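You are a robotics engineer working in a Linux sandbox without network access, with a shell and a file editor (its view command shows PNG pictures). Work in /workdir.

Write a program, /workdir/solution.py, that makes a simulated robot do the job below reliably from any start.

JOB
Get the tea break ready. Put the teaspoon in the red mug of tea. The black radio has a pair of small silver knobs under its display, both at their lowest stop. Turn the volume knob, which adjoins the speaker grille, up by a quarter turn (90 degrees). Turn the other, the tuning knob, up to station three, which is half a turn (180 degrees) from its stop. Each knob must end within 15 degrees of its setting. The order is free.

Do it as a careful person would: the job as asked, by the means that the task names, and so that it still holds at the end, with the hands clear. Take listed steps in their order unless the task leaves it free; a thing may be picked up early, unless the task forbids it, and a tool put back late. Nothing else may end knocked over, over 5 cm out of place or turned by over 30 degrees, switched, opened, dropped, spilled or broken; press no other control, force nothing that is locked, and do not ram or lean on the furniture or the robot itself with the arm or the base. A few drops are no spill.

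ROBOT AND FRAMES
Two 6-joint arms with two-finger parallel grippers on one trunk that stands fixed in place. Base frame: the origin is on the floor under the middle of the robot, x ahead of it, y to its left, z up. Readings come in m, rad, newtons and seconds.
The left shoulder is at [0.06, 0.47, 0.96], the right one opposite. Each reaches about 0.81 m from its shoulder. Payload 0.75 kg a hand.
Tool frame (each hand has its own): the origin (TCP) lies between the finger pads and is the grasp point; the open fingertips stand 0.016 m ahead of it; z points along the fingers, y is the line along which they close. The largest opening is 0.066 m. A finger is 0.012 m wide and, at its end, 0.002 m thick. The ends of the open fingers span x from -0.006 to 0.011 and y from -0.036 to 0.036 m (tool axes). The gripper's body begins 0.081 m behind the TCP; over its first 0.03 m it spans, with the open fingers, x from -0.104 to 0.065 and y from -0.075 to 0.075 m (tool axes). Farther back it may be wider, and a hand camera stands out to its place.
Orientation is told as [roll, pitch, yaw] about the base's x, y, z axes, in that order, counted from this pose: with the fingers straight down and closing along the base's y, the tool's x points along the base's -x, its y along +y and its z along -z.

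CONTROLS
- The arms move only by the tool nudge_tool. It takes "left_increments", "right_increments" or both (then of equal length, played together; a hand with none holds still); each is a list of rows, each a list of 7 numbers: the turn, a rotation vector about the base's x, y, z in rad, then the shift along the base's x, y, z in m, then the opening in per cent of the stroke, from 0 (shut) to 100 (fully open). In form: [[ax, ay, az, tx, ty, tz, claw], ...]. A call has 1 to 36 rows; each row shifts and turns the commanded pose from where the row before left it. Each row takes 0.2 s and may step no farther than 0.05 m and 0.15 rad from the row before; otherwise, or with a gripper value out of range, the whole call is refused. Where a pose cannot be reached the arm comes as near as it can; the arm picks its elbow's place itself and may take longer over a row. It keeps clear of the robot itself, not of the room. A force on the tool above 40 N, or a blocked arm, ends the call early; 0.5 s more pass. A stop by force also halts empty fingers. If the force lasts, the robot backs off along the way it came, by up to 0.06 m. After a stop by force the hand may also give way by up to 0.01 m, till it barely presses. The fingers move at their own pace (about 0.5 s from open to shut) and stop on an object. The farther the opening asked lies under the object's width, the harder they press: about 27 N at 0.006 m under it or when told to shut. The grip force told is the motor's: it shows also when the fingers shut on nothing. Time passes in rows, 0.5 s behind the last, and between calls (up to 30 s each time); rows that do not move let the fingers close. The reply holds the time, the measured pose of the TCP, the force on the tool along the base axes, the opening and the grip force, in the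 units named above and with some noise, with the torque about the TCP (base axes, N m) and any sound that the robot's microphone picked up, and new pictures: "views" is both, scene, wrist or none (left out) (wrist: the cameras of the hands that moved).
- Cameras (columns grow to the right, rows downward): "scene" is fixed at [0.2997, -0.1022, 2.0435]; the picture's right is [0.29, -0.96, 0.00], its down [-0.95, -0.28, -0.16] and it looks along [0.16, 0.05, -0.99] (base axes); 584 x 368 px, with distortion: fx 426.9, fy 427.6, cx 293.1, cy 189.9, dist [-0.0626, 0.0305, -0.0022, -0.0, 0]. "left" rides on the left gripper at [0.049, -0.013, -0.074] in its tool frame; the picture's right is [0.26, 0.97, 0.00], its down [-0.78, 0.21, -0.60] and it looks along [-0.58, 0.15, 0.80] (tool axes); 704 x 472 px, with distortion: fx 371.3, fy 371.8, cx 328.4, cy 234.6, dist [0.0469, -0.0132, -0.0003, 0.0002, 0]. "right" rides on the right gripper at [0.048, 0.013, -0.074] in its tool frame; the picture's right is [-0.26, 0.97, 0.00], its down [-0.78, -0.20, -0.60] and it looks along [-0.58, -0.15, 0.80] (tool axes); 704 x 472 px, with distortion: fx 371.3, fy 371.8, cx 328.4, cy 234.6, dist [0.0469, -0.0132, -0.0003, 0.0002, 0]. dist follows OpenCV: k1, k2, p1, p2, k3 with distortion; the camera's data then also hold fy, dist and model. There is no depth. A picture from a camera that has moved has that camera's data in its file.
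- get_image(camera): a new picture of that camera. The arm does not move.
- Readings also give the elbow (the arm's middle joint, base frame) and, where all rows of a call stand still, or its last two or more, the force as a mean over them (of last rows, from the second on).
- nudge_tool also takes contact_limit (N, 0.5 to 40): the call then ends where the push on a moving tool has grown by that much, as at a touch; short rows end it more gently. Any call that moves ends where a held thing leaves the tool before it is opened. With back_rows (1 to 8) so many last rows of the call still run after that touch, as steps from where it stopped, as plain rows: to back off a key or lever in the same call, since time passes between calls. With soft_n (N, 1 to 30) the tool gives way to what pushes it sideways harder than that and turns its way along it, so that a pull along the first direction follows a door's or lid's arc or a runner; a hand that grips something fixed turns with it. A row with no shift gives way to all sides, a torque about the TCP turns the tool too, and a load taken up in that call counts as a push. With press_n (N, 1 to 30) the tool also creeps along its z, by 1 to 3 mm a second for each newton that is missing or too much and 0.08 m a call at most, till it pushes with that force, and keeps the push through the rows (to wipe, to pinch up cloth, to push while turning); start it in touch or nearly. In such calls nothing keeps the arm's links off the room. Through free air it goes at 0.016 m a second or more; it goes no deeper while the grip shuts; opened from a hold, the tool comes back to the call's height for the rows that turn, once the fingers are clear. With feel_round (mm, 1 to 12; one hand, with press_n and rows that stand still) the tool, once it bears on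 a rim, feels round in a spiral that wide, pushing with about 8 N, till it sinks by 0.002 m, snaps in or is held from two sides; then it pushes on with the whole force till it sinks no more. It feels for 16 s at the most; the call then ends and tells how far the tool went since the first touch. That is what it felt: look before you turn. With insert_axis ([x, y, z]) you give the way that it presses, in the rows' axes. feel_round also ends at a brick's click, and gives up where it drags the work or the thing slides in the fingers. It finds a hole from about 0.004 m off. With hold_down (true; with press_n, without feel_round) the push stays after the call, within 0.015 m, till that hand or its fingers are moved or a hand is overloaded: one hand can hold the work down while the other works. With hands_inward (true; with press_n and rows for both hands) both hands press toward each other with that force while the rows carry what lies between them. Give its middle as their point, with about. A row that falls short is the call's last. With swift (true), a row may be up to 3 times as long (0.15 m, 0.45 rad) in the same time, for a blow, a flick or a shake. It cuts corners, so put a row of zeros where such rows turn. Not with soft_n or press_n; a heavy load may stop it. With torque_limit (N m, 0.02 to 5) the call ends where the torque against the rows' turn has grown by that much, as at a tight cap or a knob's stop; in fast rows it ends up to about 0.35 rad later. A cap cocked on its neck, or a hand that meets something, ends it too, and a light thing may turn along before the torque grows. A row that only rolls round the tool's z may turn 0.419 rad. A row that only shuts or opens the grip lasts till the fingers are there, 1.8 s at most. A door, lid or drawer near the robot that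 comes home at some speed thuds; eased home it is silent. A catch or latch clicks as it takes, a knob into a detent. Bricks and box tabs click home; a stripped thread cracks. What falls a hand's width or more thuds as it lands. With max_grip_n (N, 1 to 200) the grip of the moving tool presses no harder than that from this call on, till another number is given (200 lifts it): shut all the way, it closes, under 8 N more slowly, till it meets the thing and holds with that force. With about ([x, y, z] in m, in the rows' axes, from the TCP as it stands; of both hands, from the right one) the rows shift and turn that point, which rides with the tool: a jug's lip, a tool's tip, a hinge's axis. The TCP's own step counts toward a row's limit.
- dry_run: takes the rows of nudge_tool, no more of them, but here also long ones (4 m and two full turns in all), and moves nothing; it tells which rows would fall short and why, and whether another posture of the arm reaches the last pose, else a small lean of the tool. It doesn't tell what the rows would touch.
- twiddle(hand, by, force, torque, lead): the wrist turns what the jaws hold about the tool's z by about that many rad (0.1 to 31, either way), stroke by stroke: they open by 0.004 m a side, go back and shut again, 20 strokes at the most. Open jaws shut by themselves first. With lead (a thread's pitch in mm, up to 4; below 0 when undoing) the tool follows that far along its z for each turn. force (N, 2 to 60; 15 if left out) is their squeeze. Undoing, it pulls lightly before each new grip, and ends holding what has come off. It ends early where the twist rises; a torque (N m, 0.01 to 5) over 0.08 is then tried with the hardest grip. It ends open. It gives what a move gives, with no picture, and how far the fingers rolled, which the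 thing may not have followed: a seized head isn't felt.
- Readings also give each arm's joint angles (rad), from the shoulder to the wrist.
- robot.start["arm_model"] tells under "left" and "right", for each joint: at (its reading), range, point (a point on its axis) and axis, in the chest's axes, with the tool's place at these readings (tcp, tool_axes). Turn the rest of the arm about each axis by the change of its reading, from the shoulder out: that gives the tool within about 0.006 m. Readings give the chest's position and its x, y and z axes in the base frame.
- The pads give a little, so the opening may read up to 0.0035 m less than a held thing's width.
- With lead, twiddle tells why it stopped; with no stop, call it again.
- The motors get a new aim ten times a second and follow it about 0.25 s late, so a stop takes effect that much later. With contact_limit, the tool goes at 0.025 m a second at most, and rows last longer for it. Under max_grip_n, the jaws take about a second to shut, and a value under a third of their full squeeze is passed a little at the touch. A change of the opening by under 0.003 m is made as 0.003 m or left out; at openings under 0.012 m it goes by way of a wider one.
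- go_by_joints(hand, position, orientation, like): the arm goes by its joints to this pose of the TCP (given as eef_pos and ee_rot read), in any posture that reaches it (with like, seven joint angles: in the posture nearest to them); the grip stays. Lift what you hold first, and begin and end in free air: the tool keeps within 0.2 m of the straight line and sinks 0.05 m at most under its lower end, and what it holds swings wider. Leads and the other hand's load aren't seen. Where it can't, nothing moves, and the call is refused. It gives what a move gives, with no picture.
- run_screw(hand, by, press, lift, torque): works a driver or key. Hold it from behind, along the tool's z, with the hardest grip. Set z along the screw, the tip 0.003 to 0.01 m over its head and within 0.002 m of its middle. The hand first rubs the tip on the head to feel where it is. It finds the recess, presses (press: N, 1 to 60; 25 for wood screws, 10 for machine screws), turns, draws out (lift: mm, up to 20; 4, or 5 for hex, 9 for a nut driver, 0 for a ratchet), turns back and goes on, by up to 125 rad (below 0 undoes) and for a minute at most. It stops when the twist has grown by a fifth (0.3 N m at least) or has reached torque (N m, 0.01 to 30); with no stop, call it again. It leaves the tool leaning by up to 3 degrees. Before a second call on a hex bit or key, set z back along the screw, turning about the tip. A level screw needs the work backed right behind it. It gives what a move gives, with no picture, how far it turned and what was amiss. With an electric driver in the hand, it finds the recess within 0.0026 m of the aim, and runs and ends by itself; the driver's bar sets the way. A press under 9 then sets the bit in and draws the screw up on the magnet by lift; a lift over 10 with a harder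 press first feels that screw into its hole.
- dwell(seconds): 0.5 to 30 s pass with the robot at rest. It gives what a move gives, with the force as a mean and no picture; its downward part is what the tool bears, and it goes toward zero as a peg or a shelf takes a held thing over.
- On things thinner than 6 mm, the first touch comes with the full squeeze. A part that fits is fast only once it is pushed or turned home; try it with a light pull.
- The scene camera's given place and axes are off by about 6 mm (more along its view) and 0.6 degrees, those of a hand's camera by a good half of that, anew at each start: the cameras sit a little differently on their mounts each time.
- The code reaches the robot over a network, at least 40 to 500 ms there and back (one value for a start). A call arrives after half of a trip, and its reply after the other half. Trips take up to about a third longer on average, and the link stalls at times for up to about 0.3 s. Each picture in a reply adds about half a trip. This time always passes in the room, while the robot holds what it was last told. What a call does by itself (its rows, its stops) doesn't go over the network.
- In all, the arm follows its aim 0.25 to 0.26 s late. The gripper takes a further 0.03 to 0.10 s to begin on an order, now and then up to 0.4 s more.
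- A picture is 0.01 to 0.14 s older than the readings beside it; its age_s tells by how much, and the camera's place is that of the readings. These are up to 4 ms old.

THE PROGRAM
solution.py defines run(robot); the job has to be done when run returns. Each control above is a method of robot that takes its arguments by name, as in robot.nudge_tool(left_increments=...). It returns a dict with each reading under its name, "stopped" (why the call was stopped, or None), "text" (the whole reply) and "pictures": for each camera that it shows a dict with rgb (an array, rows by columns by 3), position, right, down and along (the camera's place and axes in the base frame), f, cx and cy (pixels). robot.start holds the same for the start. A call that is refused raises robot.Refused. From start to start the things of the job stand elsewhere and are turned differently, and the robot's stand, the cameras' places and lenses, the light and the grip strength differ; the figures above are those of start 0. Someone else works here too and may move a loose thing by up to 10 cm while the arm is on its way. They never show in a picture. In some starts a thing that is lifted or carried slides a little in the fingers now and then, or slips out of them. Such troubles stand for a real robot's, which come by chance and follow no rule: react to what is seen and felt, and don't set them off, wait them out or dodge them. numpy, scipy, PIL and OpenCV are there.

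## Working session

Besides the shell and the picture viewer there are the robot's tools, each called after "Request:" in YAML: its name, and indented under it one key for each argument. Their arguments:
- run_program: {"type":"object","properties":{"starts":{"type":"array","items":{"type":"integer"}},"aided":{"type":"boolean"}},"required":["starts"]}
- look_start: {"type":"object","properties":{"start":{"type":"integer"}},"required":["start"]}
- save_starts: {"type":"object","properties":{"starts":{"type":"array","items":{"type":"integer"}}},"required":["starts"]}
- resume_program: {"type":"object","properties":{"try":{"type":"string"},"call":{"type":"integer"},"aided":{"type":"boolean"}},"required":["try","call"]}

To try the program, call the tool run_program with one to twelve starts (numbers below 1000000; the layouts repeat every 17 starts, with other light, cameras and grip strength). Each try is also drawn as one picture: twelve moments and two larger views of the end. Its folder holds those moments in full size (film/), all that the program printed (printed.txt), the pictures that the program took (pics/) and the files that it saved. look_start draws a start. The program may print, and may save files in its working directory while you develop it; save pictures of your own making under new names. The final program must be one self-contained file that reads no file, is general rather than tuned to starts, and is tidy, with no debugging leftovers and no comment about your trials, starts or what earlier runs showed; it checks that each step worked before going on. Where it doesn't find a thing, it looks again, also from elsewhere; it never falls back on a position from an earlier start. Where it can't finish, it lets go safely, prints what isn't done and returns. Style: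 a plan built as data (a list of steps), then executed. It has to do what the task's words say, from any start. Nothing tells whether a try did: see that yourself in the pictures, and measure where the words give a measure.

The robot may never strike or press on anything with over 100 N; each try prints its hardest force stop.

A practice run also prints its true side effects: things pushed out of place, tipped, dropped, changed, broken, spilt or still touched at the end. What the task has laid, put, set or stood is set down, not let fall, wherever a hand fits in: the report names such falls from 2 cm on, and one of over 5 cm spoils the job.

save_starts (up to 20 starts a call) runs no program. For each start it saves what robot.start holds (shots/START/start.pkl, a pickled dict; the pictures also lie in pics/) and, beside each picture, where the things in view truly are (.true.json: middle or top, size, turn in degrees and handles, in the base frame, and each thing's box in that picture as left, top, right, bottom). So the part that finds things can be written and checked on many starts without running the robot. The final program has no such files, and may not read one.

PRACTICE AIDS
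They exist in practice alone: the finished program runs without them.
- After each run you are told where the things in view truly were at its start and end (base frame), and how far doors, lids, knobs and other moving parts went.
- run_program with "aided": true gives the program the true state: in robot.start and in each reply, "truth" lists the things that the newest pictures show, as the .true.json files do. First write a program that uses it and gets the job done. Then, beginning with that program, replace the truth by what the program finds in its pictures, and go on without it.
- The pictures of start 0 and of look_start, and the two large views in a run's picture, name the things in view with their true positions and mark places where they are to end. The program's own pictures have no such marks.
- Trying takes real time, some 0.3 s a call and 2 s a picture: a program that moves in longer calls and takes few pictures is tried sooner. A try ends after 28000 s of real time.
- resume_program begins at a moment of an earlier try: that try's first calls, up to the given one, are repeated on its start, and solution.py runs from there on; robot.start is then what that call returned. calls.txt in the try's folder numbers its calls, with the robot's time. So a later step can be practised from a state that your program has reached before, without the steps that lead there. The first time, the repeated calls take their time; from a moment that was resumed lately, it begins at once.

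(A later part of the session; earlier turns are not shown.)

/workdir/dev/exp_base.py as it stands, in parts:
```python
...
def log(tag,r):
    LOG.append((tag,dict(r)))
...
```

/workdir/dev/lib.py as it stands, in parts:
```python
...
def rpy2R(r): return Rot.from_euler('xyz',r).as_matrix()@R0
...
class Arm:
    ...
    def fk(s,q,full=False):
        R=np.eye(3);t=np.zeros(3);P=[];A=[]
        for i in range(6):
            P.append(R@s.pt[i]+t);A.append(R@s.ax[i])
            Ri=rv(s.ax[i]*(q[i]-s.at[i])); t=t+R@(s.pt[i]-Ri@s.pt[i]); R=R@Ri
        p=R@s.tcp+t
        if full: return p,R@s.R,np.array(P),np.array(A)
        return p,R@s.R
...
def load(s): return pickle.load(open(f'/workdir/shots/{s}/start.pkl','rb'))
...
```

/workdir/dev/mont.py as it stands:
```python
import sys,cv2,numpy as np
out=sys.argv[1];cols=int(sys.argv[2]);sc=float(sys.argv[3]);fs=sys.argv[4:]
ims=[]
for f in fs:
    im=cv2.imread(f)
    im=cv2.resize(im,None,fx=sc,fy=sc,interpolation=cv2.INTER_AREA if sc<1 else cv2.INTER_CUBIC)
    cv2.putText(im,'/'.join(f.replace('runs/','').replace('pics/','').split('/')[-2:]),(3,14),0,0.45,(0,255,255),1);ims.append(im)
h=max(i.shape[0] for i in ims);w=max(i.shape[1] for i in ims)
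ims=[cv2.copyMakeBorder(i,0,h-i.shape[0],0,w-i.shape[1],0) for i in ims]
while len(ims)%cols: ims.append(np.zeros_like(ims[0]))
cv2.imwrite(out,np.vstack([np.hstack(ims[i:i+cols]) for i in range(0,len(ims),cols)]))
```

Request:
run_program:
  starts: [0]
  aided: true

```text
start 0: the program ran to its end; ended at 26 s after 14 calls; force stops 0; side effects: none; picture: runs/003_start0/film.png
truly, at the start (base frame, m): teaspoon middle [0.545, 0.14, 0.917], turned 120.0 degrees; red mug middle [0.368, 0.077, 0.958], turned 111.0 degrees; site radio volume knob middle [0.771, -0.202, 0.966], turned to 0.0 degrees (shut 0.0, open 270.0); site radio tuning knob middle [0.771, -0.249, 0.966], turned to 0.0 degrees (shut 0.0, open 270.0); blue mug middle [0.438, 0.586, 0.958], turned -130.0 degrees; lid middle [0.51, -0.15, 0.998], turned -90.0 degrees; yellow mug middle [0.456, 0.303, 0.958], turned -70.0 degrees; biscuit tin middle [0.51, -0.15, 0.952], turned -90.0 degrees; milk mug middle [0.59, 0.581, 0.965], turned -90.0 degrees; bread slice middle [0.41, -0.39, 0.917]; kettle switch middle [0.633, 0.513, 0.948], turned to 0.0 degrees (shut 0.0, open 14.0); kettle lid middle [0.731, 0.565, 1.125], turned to -0.0 degrees (shut 0.0, open 82.0)
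truly, at the end (base frame, m): teaspoon middle [0.545, 0.14, 0.917], turned 120.0 degrees; red mug middle [0.368, 0.077, 0.958], turned 111.0 degrees; site radio volume knob middle [0.771, -0.202, 0.966], turned to 0.0 degrees (shut 0.0, open 270.0); site radio tuning knob middle [0.771, -0.249, 0.966], turned to 0.0 degrees (shut 0.0, open 270.0); yellow mug middle [0.456, 0.303, 0.958], turned -70.0 degrees; blue mug middle [0.438, 0.586, 0.958], turned -130.0 degrees; bread slice middle [0.41, -0.39, 0.917]; kettle switch middle [0.633, 0.513, 0.948], turned to 0.0 degrees (shut 0.0, open 14.0); milk mug middle [0.59, 0.581, 0.965], turned -90.0 degrees; lid middle [0.51, -0.15, 0.998], turned -90.0 degrees; blue dish cloth middle [0.61, 0.27, 0.913], its own corners [[0.55, 0.331, 0.911], [0.549, 0.326, 0.913], [0.552, 0.326, 0.914], [0.556, 0.33, 0.916]], 26% lying open; kettle lid middle [0.731, 0.565, 1.125], turned to -0.0 degrees (shut 0.0, open 82.0); kettle middle [0.73, 0.537, 1.024], turned -90.0 degrees; biscuit tin middle [0.51, -0.15, 0.952], turned -90.0 degrees; toaster browning dial middle [0.582, -0.53, 0.948], turned to 100.0 degrees (shut 0.0, open 250.0); kettle base middle [0.73, 0.568, 0.921], turned -90.0 degrees
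truly, parts that move: site radio volume knob turns from 0 (shut) to 270 (open) degrees: 0 at the start, 0 to 0 on the way, 0 at the end; site radio tuning knob turns from 0 (shut) to 270 (open) degrees: 0 at the start, 0 to 0 on the way, 0 at the end; kettle switch turns from 0 (shut) to 14 (open) degrees: 0 at the start, 0 to 0 on the way, 0 at the end; kettle lid turns from 0 (shut) to 82 (open) degrees: -0 at the start, -0 to -0 on the way, -0 at the end; toaster cancel button slides from 0 (shut) to 2 (open) mm: -0 at the start, -0 to -0 on the way, -0 at the end; toaster browning dial turns from 0 (shut) to 250 (open) degrees: 100 at the start, 100 to 100 on the way, 100 at the end
a t 1.0 pos [ 0.277  -0.1094  1.1904] err [-153.  -159.4   40.4] [ -3.9   8.5 -54.4] F [-13.1, -21.2, -25.5] w 0.066 q [1.03, 0.41, 0.0, 0.522, -0.002, 2.182, 0.935] None
b t 2.8 pos [ 0.3233 -0.0815  1.1015] err [-156.7 -161.5   41.5] [ -4.4   8.4 -54.6] F [1.0, 3.4, 6.6] w 0.066 q [0.977, 0.435, 0.0, 0.815, -0.003, 1.871, 0.885] None
c t 5.2 pos [ 0.3581 -0.0403  1.0139] err [-151.9 -160.3   23.9] [ 13.8  18.9 -49.6] F [11.9, 18.6, 4.8] w 0.066 q [1.033, 0.382, 0.0, 1.236, -0.19, 1.246, 1.491] None
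d t 6.6 pos [ 0.3695 -0.0344  0.99  ] err [-155.5 -162.4   40. ] [ 15.8  18.7 -49. ] F [-0.5, -0.5, 4.9] w 0.066 q [1.018, 0.405, 0.0, 1.283, -0.19, 1.138, 1.491] None
up t 8.8 pos [ 0.3315 -0.0775  1.1215] err [-148.5 -157.5   21.5] [ 13.8  18.8 -49.9] F [-0.1, -1.0, -9.0] w 0.066 q [1.044, 0.246, 0.0, 1.075, -0.185, 1.541, 1.449] None
mug t 11.2 pos [ 0.2091 -0.1121  1.1588] err [-150.9 -162.1   38.8] [ -9.2   1.5 -54.6] F [-8.0, -18.3, -15.8] w 0.066 q [1.157, 0.304, 0.0, 0.829, 0.042, 2.162, 1.26] None
L t 13.4 pos [0.4502 0.42   1.1166] err [ 0.2  0.  -3.4] [ 0.2 -0.2  0.2] F [-19.0, 2.3, -12.0] w 0.066 q [0.113, 0.344, 0.0, 0.93, 0.031, 2.124, 0.129] None
back t 15.4 pos [ 0.2435 -0.2828  1.2044] err [-156.5  -82.8   14.4] [ -5.6   7.  -39. ] F [9.0, 9.1, 8.1] w 0.066 q [0.749, -0.12, 0.0, 1.216, 0.075, 2.185, 1.47] None
fing t 16.9 pos [ 0.3364 -0.3293  1.1475] err [-223.6  -59.3   47.5] [-15.7  -1.  -36.9] F [-14.3, -5.1, -14.6] w 0.066 q [0.408, 0.089, 0.0, 1.206, 0.12, 2.178, 1.15] None
claw75 t 18.8 pos [ 0.3369 -0.3297  1.1478] err [-223.1  -59.7   47.8] [-15.4  -0.8 -37. ] F [-12.2, -4.4, -13.9] w 0.05 q [0.403, 0.089, 0.0, 1.204, 0.126, 2.178, 1.15] None
claw50 t 20.6 pos [ 0.337  -0.3297  1.1481] err [-223.   -59.7   48.1] [-15.3  -0.9 -36.9] F [-10.0, -4.9, -10.8] w 0.033 q [0.403, 0.091, 0.0, 1.203, 0.124, 2.178, 1.148] None
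claw25 t 22.4 pos [ 0.3372 -0.3296  1.1482] err [-222.8  -59.6   48.2] [-15.3  -0.9 -36.9] F [-10.1, -4.2, -10.4] w 0.016 q [0.403, 0.091, 0.0, 1.201, 0.124, 2.178, 1.147] None
claw12 t 24.4 pos [ 0.3374 -0.3295  1.1484] err [-222.6  -59.5   48.4] [-15.2  -1.  -36.9] F [-10.1, -4.0, -11.0] w 0.008 q [0.403, 0.091, 0.0, 1.201, 0.124, 2.178, 1.148] None
claw0 t 26.2 pos [ 0.3376 -0.3293  1.1482] err [-222.4  -59.3   48.2] [-15.2  -1.  -36.9] F [-12.5, -5.0, -13.5] w 0.0 q [0.403, 0.093, 0.0, 1.199, 0.126, 2.178, 1.148] None
```

```bash
cd /workdir; python3 -c "
import pickle
L=pickle.load(open('runs/003_start0/log.pkl','rb'))
for t,r in L[1:11]:
    print(t,[l for l in r['text'].split('\n') if not l.startswith(('left_','right_','chest','time'))], [k for k in r if not k.startswith(('left_','right_','chest','time'))])
"
```

```text
a ['right hand out of reach, approached as far as the arm can: row 2 (row 2: joint 5 at its end (1 is at the shoulder); short by 0.023 m and 0.087 rad)', "right joints allow a turn about the tool's z of: [2.094, -3.84]"] ['stopped', 'text', 'right hand out of reach, approached as far as the arm can', "right joints allow a turn about the tool's z of", 'truth', 'pictures']
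b ["right joints allow a turn about the tool's z of: [2.094, -3.84]"] ['stopped', 'text', "right joints allow a turn about the tool's z of", 'truth', 'pictures']
c ["right joints allow a turn about the tool's z of: [1.571, -4.538]"] ['stopped', 'text', "right joints allow a turn about the tool's z of", 'truth', 'pictures']
d ["right joints allow a turn about the tool's z of: [1.571, -4.538]"] ['stopped', 'text', "right joints allow a turn about the tool's z of", 'truth', 'pictures']
up ["right joints allow a turn about the tool's z of: [1.571, -4.363]"] ['stopped', 'text', "right joints allow a turn about the tool's z of", 'truth', 'pictures']
mug ["right joints allow a turn about the tool's z of: [1.745, -4.189]"] ['stopped', 'text', "right joints allow a turn about the tool's z of", 'truth', 'pictures']
L ["left joints allow a turn about the tool's z of: [3.142, -2.793]"] ['stopped', 'text', "left joints allow a turn about the tool's z of", 'truth', 'pictures']
back ['right hand out of reach, approached as far as the arm can: row 7 (row 7: joint 5 at its end (1 is at the shoulder); short by 0.02 m and 0.07 rad)', "right joints allow a turn about the tool's z of: [1.571, -4.538]"] ['stopped', 'text', 'right hand out of reach, approached as far as the arm can', "right joints allow a turn about the tool's z of", 'truth', 'pictures']
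fing ['right hand out of reach, approached as far as the arm can: row 5 (row 5: joint 5 at its end (1 is at the shoulder); short by 0.018 m and 0.035 rad)', "right joints allow a turn about the tool's z of: [1.92, -4.189]"] ['stopped', 'text', 'right hand out of reach, approached as far as the arm can', "right joints allow a turn about the tool's z of", 'truth', 'pictures']
claw75 ["right joints allow a turn about the tool's z of: [1.92, -4.189]"] ['stopped', 'text', "right joints allow a turn about the tool's z of", 'truth', 'pictures']
```

```bash
cd /workdir; cat > dev/e2.py <<'EOF'
from lib import *
np.set_printoptions(precision=2,suppress=True,linewidth=200)
for run in ['002','003']:
  L=pickle.load(open(f'../runs/{run}_start0/log.pkl','rb'))
  a=Arm(L[0][1],'right')
  for t,r in L[:-4]:
    q=np.array(r['right_joint angles'])[a.idx];p,R=a.fk(q)
    print(t,(p-r['right_eef_pos'])*1000,np.degrees(Rot.from_matrix(R@rpy2R(r['right_ee_rot']).T).as_rotvec()))
EOF
cd dev; python3 e2.py; cd ..; P=runs/003_start0/pics; ls $P | grep png | tr '\n' ' '; python3 dev/mont.py v/a.png 2 1 $P/004_right.png $P/007_left.png $P/010_right.png $P/013_right.png
```

```text
start [-0.23  0.32  0.19] [-0.01  0.05  0.02]
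still [-0.51  0.05  0.25] [-0.01  0.05  0.02]
still [-0.34  0.34 -0.15] [-0.01  0.05  0.02]
still [-0.34  0.44 -0.05] [-0.01  0.05  0.02]
far [-0.04 -0.12  0.5 ] [ 0.05 -0.02 -0.06]
still [-0.03 -0.07  0.09] [ 0.02  0.03 -0.06]
still [0.07 0.03 0.09] [ 0.02  0.03 -0.06]
mid [0.16 0.15 0.78] [ 0.1  -0.05  0.  ]
near [-0.31  0.01 -0.1 ] [-0.06  0.03 -0.02]
near2 [ 0.28 -0.08 -0.21] [ 0.05 -0.03 -0.06]
start [-0.23  0.32  0.19] [-0.01  0.05  0.02]
a [-0.19 -0.18  0.37] [ 0.01  0.03 -0.01]
b [-0.26  0.15  0.5 ] [ 0.07  0.01 -0.04]
c [-0.15  0.05 -0.46] [-0.05 -0.01 -0.07]
d [-0.32  0.3   0.66] [0.1  0.06 0.04]
up [-0.51  0.36  0.58] [0.04 0.01 0.04]
mug [ 0.44 -0.04 -0.32] [-0.08  0.01 -0.08]
L [-0.12  0.18 -0.04] [ 0.03 -0.04  0.04]
back [0.12 0.22 0.45] [-0.02 -0.03  0.  ]
fing [-0.23  0.08  0.09] [0.05 0.01 0.08]
claw75 [-0.25  0.07  0.35] [ 0.01 -0.07  0.  ]
000_left.png 000_right.png 000_scene.png 001_right.png 001_scene.png 002_right.png 003_right.png 004_right.png 007_right.png 008_left.png 011_right.png 012_right.png 014_right.png 015_right.png 016_right.png 018_right.png [ WARN:0@0.017] global loadsave.cpp:275 findDecoder imread_('runs/003_start0/pics/007_left.png'): can't open/read file: check file path/integrity
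Traceback (most recent call last):
  File "/workdir/dev/mont.py", line 6, in <module>
    im=cv2.resize(im,None,fx=sc,fy=sc,interpolation=cv2.INTER_AREA if sc<1 else cv2.INTER_CUBIC)
cv2.error: OpenCV(4.12.0) /io/opencv/modules/imgproc/src/resize.cpp:4208: error: (-215:Assertion failed) !ssize.empty() in function 'resize'
```

View /workdir/v/a.png

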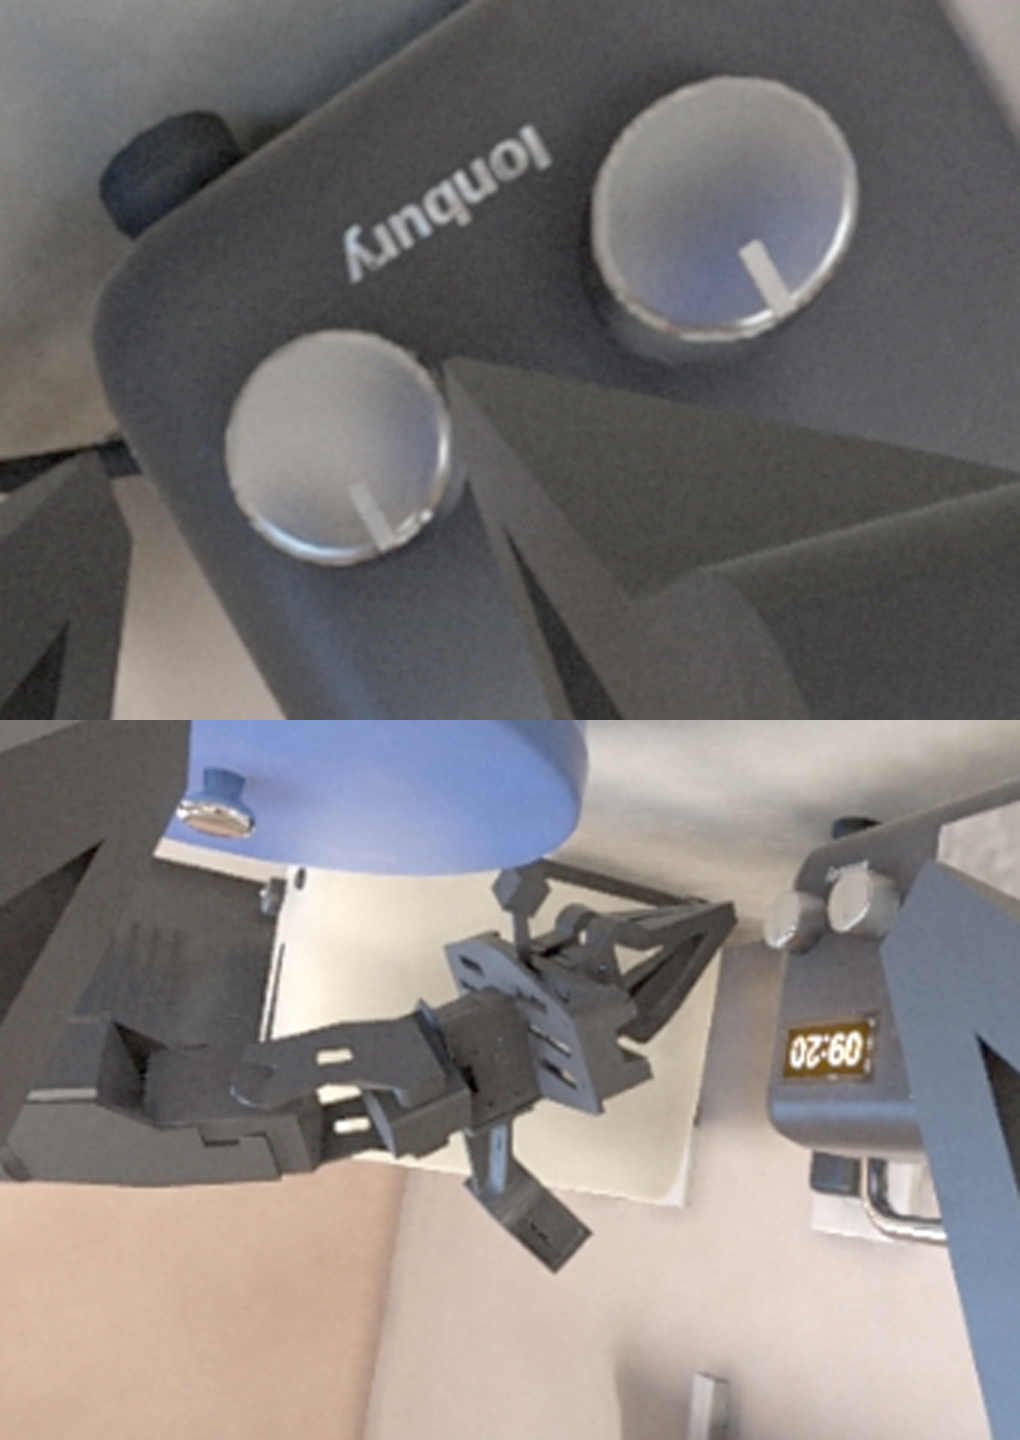

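```bash
cd /workdir; cat > dev/exp_base.py <<'EOF'
import numpy as np, cv2, pickle, json, os
from scipy.spatial.transform import Rotation as Rot
np.set_printoptions(precision=3,suppress=True,linewidth=200)
R0=np.diag([-1.,1.,-1.])
def rpy2R(r): return Rot.from_euler('xyz',r).as_matrix()@R0
def R2rpy(R): return Rot.from_matrix(R@R0.T).as_euler('xyz')
def rv(v): return Rot.from_rotvec(v).as_matrix()
def lg(R): return Rot.from_matrix(R).as_rotvec()
LOG=[]
def log(tag,r):
    LOG.append((tag,dict(r)))
def dump(): pickle.dump(LOG,open('log.pkl','wb'))
class Arm:
    def __init__(s,start,hand):
        m=start['arm_model'][hand]; s.off=np.array(start['chest position'])
        s.idx=[i for i,a in enumerate(m['axis']) if np.linalg.norm(a)>.5]
        s.at=np.array(m['at'])[s.idx]; s.rng=np.array(m['range'])[s.idx]
        s.pt=np.array(m['point'])[s.idx]+s.off; ax=np.array(m['axis'])[s.idx]; s.ax=ax/np.linalg.norm(ax,axis=1)[:,None]
        s.tcp=np.array(m['tcp'])+s.off; s.R=Rot.from_matrix(np.array(m['tool_axes']).T).as_matrix()
    def fk(s,q,full=False):
        R=np.eye(3);t=np.zeros(3);P=[];A=[]
        for i in range(6):
            P.append(R@s.pt[i]+t);A.append(R@s.ax[i])
            Ri=rv(s.ax[i]*(q[i]-s.at[i])); t=t+R@(s.pt[i]-Ri@s.pt[i]); R=R@Ri
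        p=R@s.tcp+t
        if full: return p,R@s.R,np.array(P),np.array(A)
        return p,R@s.R
    def ik(s,p,R,q0,n=100):
        q=np.array(q0,float)
        for _ in range(n):
            pp,RR,P,A=s.fk(q,True)
            e=np.r_[p-pp,0.2*Rot.from_matrix(R@RR.T).as_rotvec()]
            if np.linalg.norm(e)<1e-6: break
            J=np.vstack([np.cross(A,pp-P).T,0.2*A.T])
            dq=J.T@np.linalg.solve(J@J.T+1e-6*np.eye(6),e)
            dq*=min(1,0.2/np.abs(dq).max())
            q=np.clip(q+dq,s.rng[:,0]+[0,0,.15,0,0,0],s.rng[:,1])
        return q,np.linalg.norm(e)
class Hand:
    def __init__(s,robot,name):
        s.robot=robot;s.n=name;s.last=robot.start;s.claw=100;s.arm=Arm(robot.start,name)
        s.p,s.R=s.pose();s.q=s.arm.ik(s.p,s.R,s.qm())[0]
    def qm(s): return np.array(s.last[s.n+'_joint angles'])[s.arm.idx]
    def pose(s): return np.array(s.last[s.n+'_eef_pos']),rpy2R(s.last[s.n+'_ee_rot'])
    def rows(s,rows,tag='',**kw):
        r=getattr(s.robot,'nudge_tool')(**{s.n+'_increments':[list(map(float,x)) for x in rows]},**kw)
        s.last=r;log(tag,dict(r,cmd=(s.p,s.R,s.q),hand=s.n))
        p,R=s.pose();qm=s.arm.ik(p,R,s.qm())[0]
        print(tag,'t',r['time'],'err',((p-s.p)*1000).round(1),np.degrees(lg(R@s.R.T)).round(1),'dq',((qm-s.q)*1000).round(0),'F',r[s.n+'_contact_force'],'w',r[s.n+'_grip_width'],'q',qm.round(2),r['stopped'] or '',[k for k in r if 'reach' in k] or '')
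        return r
    def go(s,p,R=None,claw=None,tag='',v=0.03,w=0.1,still=2,line=False,**kw):
        R=s.R if R is None else R;p=np.array(p,float)
        if claw is not None: s.claw=claw
        d=p-s.p;a=lg(R@s.R.T)
        n=int(max(1,np.ceil(np.linalg.norm(d)/v),np.ceil(np.linalg.norm(a)/w)))
        q,e=s.arm.ik(p,R,s.q)
        if e>1e-3: print(tag,'UNREACHABLE',e,q);return
        if line: poses=[(s.p+d*i/n,rv(a*i/n)@s.R) for i in range(1,n+1)]
        else: poses=[s.arm.fk(s.q+(q-s.q)*i/n) for i in range(1,n+1)]
        rows=[]
        for pp,RR in poses:
            rows.append([*lg(RR@s.R.T),*(pp-s.p),s.claw]);s.p,s.R=pp,RR
        s.q=q
        return s.rows(rows+[[0]*6+[s.claw]]*still,tag,**kw)
def knobR(t,phi):
    t=np.radians(t);z=np.array([np.cos(t),0,-np.sin(t)]);y=np.array([0,1,0.]);x=np.cross(y,z)
    return rv([np.radians(phi),0,0])@np.c_[x,y,z]
def lookR(z,yhint):
    z=np.array(z,float);z/=np.linalg.norm(z);y=np.array(yhint,float);y-=z*(y@z);y/=np.linalg.norm(y);return np.c_[np.cross(y,z),y,z]
def graspR(sdir,a):
    s=np.array([np.cos(np.radians(sdir)),np.sin(np.radians(sdir)),0]);a=np.radians(a)
    z=np.cos(a)*np.array([0,0,-1.])+np.sin(a)*s; y=np.cross([0,0,1.],s)
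    return np.c_[np.cross(y,z),y,z]
EOF
cat > dev/x2.py <<'EOF'
def run(robot):
    log('start',robot.start)
    H=Hand(robot,'right');L=Hand(robot,'left')
    try:
        H.go([0.42,0.04,1.15],graspR(55,25),tag='a',views='both')
        H.go([0.47,0.08,1.06],graspR(50,25),tag='b',views='wrist')
        R=graspR(30,30)
        H.go([0.50,0.115,0.99],R,tag='c',views='wrist')
        H.go([0.52,0.125,0.955],R,tag='d',views='wrist')
        for ax in range(3):
            for d in [2,2,2,2,-2,-2,-2,-2,-2,-2]:
                e=np.zeros(3);e[ax]=d/1000*(1.5 if ax==2 else 1)
                H.go(H.p+e,tag=f'step{ax}{d}',still=1)
        H.go([0.48,0.08,1.1],R,tag='up')
        H.go([0.36,0.05,1.12],graspR(50,5),tag='mug',views='wrist')
        H.go([0.4,-0.2,1.15],graspR(30,10),tag='back')
        L.go([0.30,0.40,1.06],graspR(-20,-10),tag='L',views='wrist')
        H.go([0.40,-0.36,1.03],graspR(0,-10),tag='fing',views='wrist')
        for c in [75,50,25,12,0]:
            H.go(H.p,claw=c,tag=f'claw{c}',views='wrist',still=4)
    finally: dump()
EOF
cat dev/exp_base.py dev/x2.py > solution.py
```

```text
(no output)
```

Request:
run_program:
  starts: [0]
  aided: true

```text
start 0: the program ran to its end; ended at 43 s after 36 calls; force stops 0; side effects: none; picture: runs/004_start0/film.png
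truly, at the start (base frame, m): teaspoon middle [0.545, 0.14, 0.917], turned 120.0 degrees; red mug middle [0.368, 0.077, 0.958], turned 111.0 degrees; site radio volume knob middle [0.771, -0.202, 0.966], turned to 0.0 degrees (shut 0.0, open 270.0); site radio tuning knob middle [0.771, -0.249, 0.966], turned to 0.0 degrees (shut 0.0, open 270.0); blue mug middle [0.438, 0.586, 0.958], turned -130.0 degrees; lid middle [0.51, -0.15, 0.998], turned -90.0 degrees; yellow mug middle [0.456, 0.303, 0.958], turned -70.0 degrees; biscuit tin middle [0.51, -0.15, 0.952], turned -90.0 degrees; milk mug middle [0.59, 0.581, 0.965], turned -90.0 degrees; bread slice middle [0.41, -0.39, 0.917]; kettle switch middle [0.633, 0.513, 0.948], turned to 0.0 degrees (shut 0.0, open 14.0); kettle lid middle [0.731, 0.565, 1.125], turned to -0.0 degrees (shut 0.0, open 82.0)
truly, at the end (base frame, m): teaspoon middle [0.545, 0.14, 0.917], turned 120.0 degrees; red mug middle [0.368, 0.077, 0.958], turned 111.0 degrees; site radio volume knob middle [0.771, -0.202, 0.966], turned to 0.0 degrees (shut 0.0, open 270.0); site radio tuning knob middle [0.771, -0.249, 0.966], turned to 0.0 degrees (shut 0.0, open 270.0); bread slice middle [0.41, -0.39, 0.917]; yellow mug middle [0.456, 0.303, 0.958], turned -70.0 degrees; lid middle [0.51, -0.15, 0.998], turned -90.0 degrees; biscuit tin middle [0.51, -0.15, 0.952], turned -90.0 degrees; toaster browning dial middle [0.582, -0.53, 0.948], turned to 100.0 degrees (shut 0.0, open 250.0); blue mug middle [0.438, 0.586, 0.958], turned -130.0 degrees; toaster lever middle [0.691, -0.5, 1.036], slid to -0.0 (shut 0.0, open 0.076); toaster middle [0.722, -0.5, 1.005], turned -90.0 degrees; milk mug middle [0.59, 0.581, 0.965], turned -90.0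 degrees; blue dish cloth middle [0.61, 0.27, 0.913], its own corners [[0.55, 0.331, 0.911], [0.549, 0.326, 0.913], [0.552, 0.326, 0.914], [0.556, 0.33, 0.916]], 26% lying open; kettle switch middle [0.633, 0.513, 0.948], turned to 0.0 degrees (shut 0.0, open 14.0)
truly, parts that move: site radio volume knob turns from 0 (shut) to 270 (open) degrees: 0 at the start, 0 to 0 on the way, 0 at the end; site radio tuning knob turns from 0 (shut) to 270 (open) degrees: 0 at the start, 0 to 0 on the way, 0 at the end; kettle switch turns from 0 (shut) to 14 (open) degrees: 0 at the start, 0 to 0 on the way, 0 at the end; kettle lid turns from 0 (shut) to 82 (open) degrees: -0 at the start, -0 to -0 on the way, -0 at the end; toaster browning dial turns from 0 (shut) to 250 (open) degrees: 100 at the start, 100 to 100 on the way, 100 at the end; toaster lever slides from 0 (shut) to 76 (open) mm: -0 at the start, -0 to -0 on the way, -0 at the end; toaster cancel button slides from 0 (shut) to 2 (open) mm: -0 at the start, -0 to -0 on the way, -0 at the end
-0.5  0.2 -0.1] dq [  1.  -0.  21.  -2. -12.   2.] F [-5.7, -9.9, -16.2] w 0.066 q [ 1.05  0.33  0.65 -0.    2.18  1.05]  
step22 UNREACHABLE 0.004652973217230362 [1.045 0.343 0.593 0.001 2.199 1.043]
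step22 UNREACHABLE 0.004652973217230362 [1.045 0.343 0.593 0.001 2.199 1.043]
step2-2 t 22.3 err [ 1.4  2.7 -5.4] [-0.7  0.4 -0.1] dq [ 1. 14. -1. -1.  2.  2.] F [8.4, 17.6, 16.0] w 0.066 q [1.05 0.33 0.66 0.   2.18 1.05]  
step2-2 t 23.2 err [ 2.3  4.2 -8.9] [-1.1  0.6 -0.1] dq [ 1. 21.  2. -1. -0.  2.] F [12.4, 21.2, 18.6] w 0.066 q [1.05 0.33 0.69 0.   2.16 1.04]  
step2-2 t 24.2 err [ 2.9  4.4 -8.8] [-1.1  0.6 -0.1] dq [-0. 25. -4. -1.  2.  1.] F [11.6, 21.6, 17.0] w 0.066 q [1.04 0.32 0.72 0.   2.14 1.04]  
step2-2 t 25.2 err [ 2.2  3.1 -8.5] [-1.1  0.6 -0.1] dq [-1. 18.  5. -1. -0.  1.] F [12.0, 21.3, 16.8] w 0.066 q [1.04 0.3  0.75 0.   2.12 1.04]  
step2-2 t 26.1 err [ 2.4  3.3 -8.2] [-1.1  0.6 -0.1] dq [-1. 21. -0. -1.  2.  1.] F [10.5, 19.6, 17.1] w 0.066 q [1.04 0.3  0.77 0.   2.11 1.04]  
step2-2 t 27.1 err [ 2.3  3.2 -7.4] [-1.1  0.6 -0.1] dq [-1. 22. -6. -1.  6.  1.] F [11.6, 21.1, 16.1] w 0.066 q [1.04 0.29 0.79 0.   2.09 1.04]  
up UNREACHABLE 0.07425114706887087 [ 0.983  0.899  0.185 -0.201  1.578  0.408]
mug UNREACHABLE 0.08019263069463495 [ 1.053  0.827  0.185 -0.015  2.037  0.183]
back t 29.3 err [  3.4   2.9 -11. ] [-0.5  1.9  0. ] dq [-7. 29. -7. 15.  8. -2.] F [16.9, 15.1, 11.7] w 0.066 q [ 0.68  0.23  1.   -0.01  1.76  0.15]  
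L t 31.3 err [-1.8 -0.5  3.6] [-0.3 -0.7  0.2] dq [  3. -14.  -0.   2.   1.   7.] F [-0.5, -0.9, 5.3] w 0.066 q [ 0.29 -0.26  1.85 -0.01  1.72 -0.05]  
fing t 33.7 err [ 1.1 -2.4 -3.5] [0.2 1.2 0.1] dq [-11.  15.  -5.   7.  10. -13.] F [16.4, 5.2, 4.4] w 0.066 q [0.27 0.12 1.54 0.06 1.66 0.27]  
claw75 t 35.5 err [ 0.9 -2.5 -3.5] [0.2 1.2 0.1] dq [-11.  14.  -4.   7.   9. -13.] F [14.0, 4.7, 2.8] w 0.05 q [0.27 0.12 1.54 0.06 1.66 0.27]  
claw50 t 37.3 err [ 0.6 -2.6 -3.5] [0.2 1.2 0.1] dq [-11.  13.  -3.   7.   9. -13.] F [14.2, 3.7, 2.7] w 0.033 q [0.27 0.12 1.54 0.06 1.66 0.27]  
claw25 t 39.1 err [ 0.4 -2.9 -3.4] [0.2 1.2 0.1] dq [-12.  12.  -2.   7.   9. -14.] F [8.6, 2.2, -0.5] w 0.017 q [0.27 0.12 1.54 0.06 1.66 0.27]  
claw12 t 41.1 err [ 0.3 -2.9 -3.2] [0.2 1.1 0.1] dq [-12.  11.  -1.   7.   9. -13.] F [8.8, 2.2, -0.9] w 0.008 q [0.27 0.12 1.55 0.06 1.66 0.27]  
claw0 t 42.9 err [ 0.3 -3.  -3. ] [0.2 1.1 0.1] dq [-12.  11.  -2.   7.   9. -14.] F [10.1, 2.5, 0.8] w 0.0 q [0.27 0.12 1.54 0.06 1.66 0.27]
```

```bash
cd /workdir; cat > dev/x2.py <<'EOF'
def run(robot):
    log('start',robot.start)
    H=Hand(robot,'right');L=Hand(robot,'left')
    try:
        L.go([0.46,0.22,1.14],graspR(-35,20),tag='a',views='both')
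        L.go([0.50,0.17,1.04],graspR(-50,15),tag='b',views='wrist')
        L.go([0.525,0.17,0.97],graspR(-60,15),tag='c',views='wrist')
        L.go([0.55,0.125,0.95],graspR(-60,20),tag='d',views='wrist')
        L.go([0.50,0.17,1.06],graspR(-20,20),tag='up')
        L.go([0.51,0.125,0.97],graspR(30,25),tag='side',views='wrist')
        L.go([0.50,0.17,1.08],graspR(-20,20),tag='up')
        L.go([0.37,0.08,1.12],graspR(-50,20),tag='mug',views='wrist')
    finally: dump()
EOF
cat dev/exp_base.py dev/x2.py > solution.py
```

```text
(no output)
```

Request:
run_program:
  starts: [0]
  aided: true

```text
start 0: the program ran to its end; ended at 18 s after 8 calls; force stops 0; side effects: none; picture: runs/005_start0/film.png
truly, at the start (base frame, m): teaspoon middle [0.545, 0.14, 0.917], turned 120.0 degrees; red mug middle [0.368, 0.077, 0.958], turned 111.0 degrees; site radio volume knob middle [0.771, -0.202, 0.966], turned to 0.0 degrees (shut 0.0, open 270.0); site radio tuning knob middle [0.771, -0.249, 0.966], turned to 0.0 degrees (shut 0.0, open 270.0); blue mug middle [0.438, 0.586, 0.958], turned -130.0 degrees; lid middle [0.51, -0.15, 0.998], turned -90.0 degrees; yellow mug middle [0.456, 0.303, 0.958], turned -70.0 degrees; biscuit tin middle [0.51, -0.15, 0.952], turned -90.0 degrees; milk mug middle [0.59, 0.581, 0.965], turned -90.0 degrees; bread slice middle [0.41, -0.39, 0.917]; kettle switch middle [0.633, 0.513, 0.948], turned to 0.0 degrees (shut 0.0, open 14.0); kettle lid middle [0.731, 0.565, 1.125], turned to -0.0 degrees (shut 0.0, open 82.0)
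truly, at the end (base frame, m): teaspoon middle [0.545, 0.14, 0.917], turned 120.0 degrees; red mug middle [0.368, 0.077, 0.958], turned 111.0 degrees; site radio volume knob middle [0.771, -0.202, 0.966], turned to 0.0 degrees (shut 0.0, open 270.0); site radio tuning knob middle [0.771, -0.249, 0.966], turned to 0.0 degrees (shut 0.0, open 270.0); lid middle [0.51, -0.15, 0.998], turned -90.0 degrees; yellow mug middle [0.456, 0.303, 0.958], turned -70.0 degrees; biscuit tin middle [0.51, -0.15, 0.952], turned -90.0 degrees; blue dish cloth middle [0.61, 0.27, 0.913], its own corners [[0.55, 0.331, 0.911], [0.549, 0.326, 0.913], [0.552, 0.326, 0.914], [0.556, 0.33, 0.916]], 26% lying open; bread slice middle [0.41, -0.39, 0.917]; fan heater heat dial middle [0.79, 0.105, 1.144], turned to 0.0 degrees (shut 0.0, open 120.0); fan heater middle [0.79, 0.17, 1.036], turned -90.0 degrees
truly, parts that move: site radio volume knob turns from 0 (shut) to 270 (open) degrees: 0 at the start, 0 to 0 on the way, 0 at the end; site radio tuning knob turns from 0 (shut) to 270 (open) degrees: 0 at the start, 0 to 0 on the way, 0 at the end; kettle switch turns from 0 (shut) to 14 (open) degrees: 0 at the start, 0 to 0 on the way, 0 at the end; kettle lid turns from 0 (shut) to 82 (open) degrees: -0 at the start, -0 to -0 on the way, -0 at the end; fan heater heat dial turns from 0 (shut) to 120 (open) degrees: 0 at the start, 0 to 0 on the way, 0 at the end
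a t 3.2 err [-0.5  5.1 -5. ] [0.4 0.5 0.4] dq [-9. -9. 27. -0. -7. -2.] F [-13.4, 8.4, -9.2] w 0.066 q [ 0.54  0.18  1.12  0.02  1.5  -0.06]  
b t 5.0 err [-3.9  3.4 -4.1] [0.4 0.9 0.3] dq [ -2. -10.  26.   1.  -0.   3.] F [-15.8, 10.3, -5.7] w 0.066 q [ 0.57  0.44  1.05  0.08  1.42 -0.3 ]  
c t 6.6 err [-3.8 -0.6 -0.8] [-0.1 -0.   0. ] dq [  5. -13.  25.   0. -13.   3.] F [3.1, -2.5, 6.5] w 0.066 q [ 0.53  0.54  1.11  0.13  1.26 -0.54]  
d t 8.0 err [-3.9 -0.1 -7.3] [0.4 0.8 0.1] dq [ 4. -1. 23.  1. -9.  5.] F [-18.7, 11.3, -2.4] w 0.066 q [ 0.56  0.7   0.94  0.17  1.21 -0.52]  
up t 10.4 err [  4.7  -3.3 -18.8] [ 0.9  1.1 -0.1] dq [  0.  38.  -2.  -1. -10.  -1.] F [17.9, -12.2, 3.8] w 0.066 q [ 0.63  0.43  1.07 -0.1   1.33  0.29]  
side t 13.2 err [-2.4 -0.1 -6.3] [ 0.9  0.2 -0.1] dq [  6.   4.  15. -10.  -3.   7.] F [-16.4, 18.5, -4.4] w 0.066 q [ 0.81  0.71  0.87 -0.43  1.47  1.35]  
up t 16.0 err [  2.   -4.2 -20.7] [1.5 1.3 0.1] dq [  8.  34.   8. -10.  -7.   8.] F [17.0, -12.4, 5.8] w 0.066 q [ 0.64  0.43  1.   -0.11  1.41  0.29]  
mug t 18.1 err [  7.5  -5.1 -16.6] [1.  1.  0.5] dq [ -6.  41. -10.   2.  -7.   3.] F [14.2, -16.7, 8.0] w 0.066 q [ 0.9   0.32  1.03 -0.01  1.47  0.03]
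```

```bash
cd /workdir; P=runs/005_start0/pics; python3 dev/mont.py v/a.png 2 1 $(ls $P/0*_left.png | tail -n +2)
```

```text
(no output)
```

View /workdir/v/a.png

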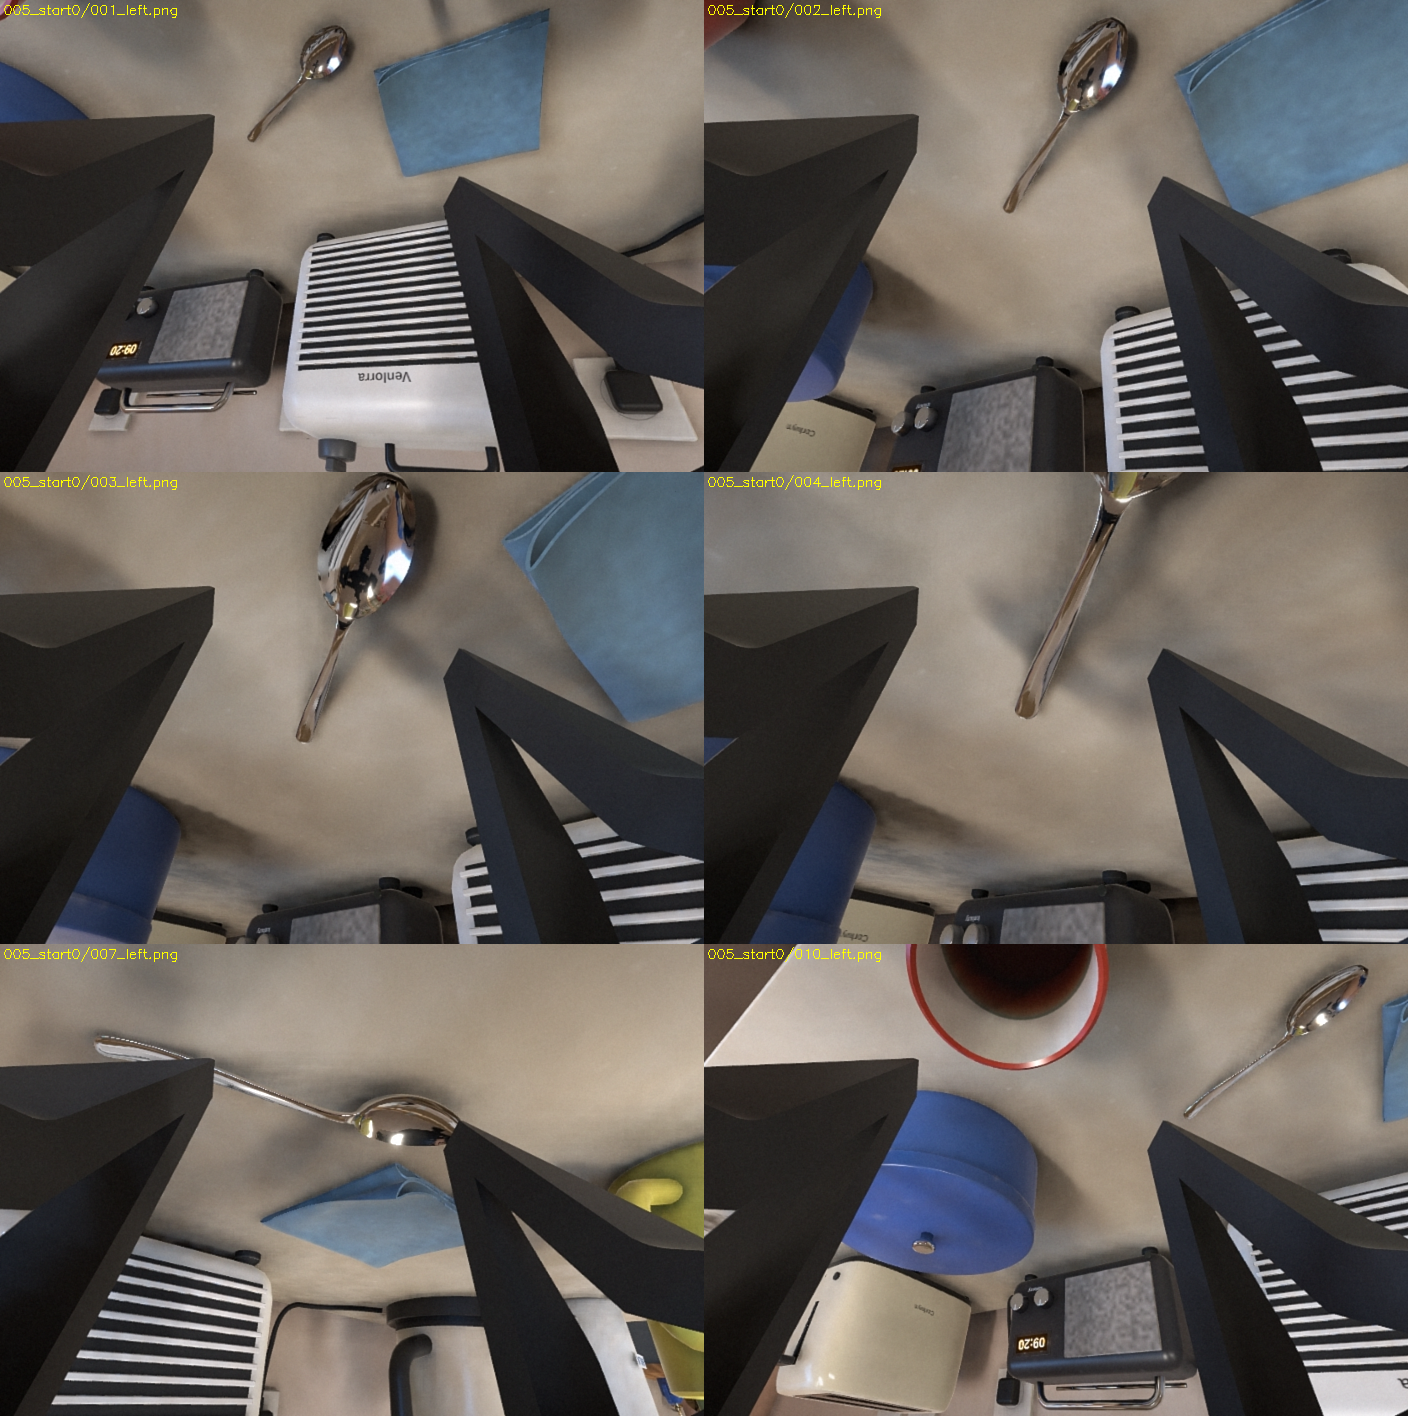

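```bash
cd /workdir; cat >> dev/exp_base.py <<'EOF'
def goq(s,q,tag='',n=None,still=1,quiet=True,**kw):
    q=np.array(q,float);p,R=s.arm.fk(q)
    n=n or int(max(1,np.ceil(np.linalg.norm(p-s.p)/0.03),np.ceil(np.abs(q-s.q).max()/0.1),np.ceil(np.linalg.norm(lg(R@s.R.T))/0.1)))
    rows=[];q0=s.q
    for i in range(1,n+1):
        pp,RR=s.arm.fk(q0+(q-q0)*i/n)
        rows.append([*lg(RR@s.R.T),*(pp-s.p),s.claw]);s.p,s.R=pp,RR
    s.q=q
    return s.rows(rows+[[0]*6+[s.claw]]*still,tag,**kw)
Hand.goq=goq
EOF
cat > dev/x3.py <<'EOF'
import io,contextlib
def run(robot):
    log('start',robot.start)
    H=Hand(robot,'right');L=Hand(robot,'left')
    T={t['name']:t for t in robot.start['truth']}
    kn=np.array(T['site radio volume knob']['centre'])
    rng=np.random.default_rng(0)
    try:
      with contextlib.redirect_stdout(io.StringIO()):
        H.go([0.5,kn[1]-0.05,1.17],knobR(50,10),tag='far')
        R=knobR(28,10)
        H.go(kn-0.09*R[:,2]+[0,0,0.05],R,tag='mid')
        L.go([0.46,0.22,1.14],graspR(-35,20),tag='a')
        L.go([0.53,0.17,1.07],graspR(-50,15),tag='b')
        for h in (H,L):
            q0=h.q.copy()
            for k in range(40):
                h.goq(q0+rng.uniform(-1,1,6)*np.array([0.035,0.055,0.055,0.05,0.05,0.05]),tag='rnd',n=int(rng.integers(1,4)),still=int(rng.integers(0,3)))
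            h.goq(q0,tag='rnd')
            for k in range(3): h.goq(q0,tag='wait',still=10)
    finally: dump()
EOF
cat dev/exp_base.py dev/x3.py > solution.py
```

```text
(no output)
```

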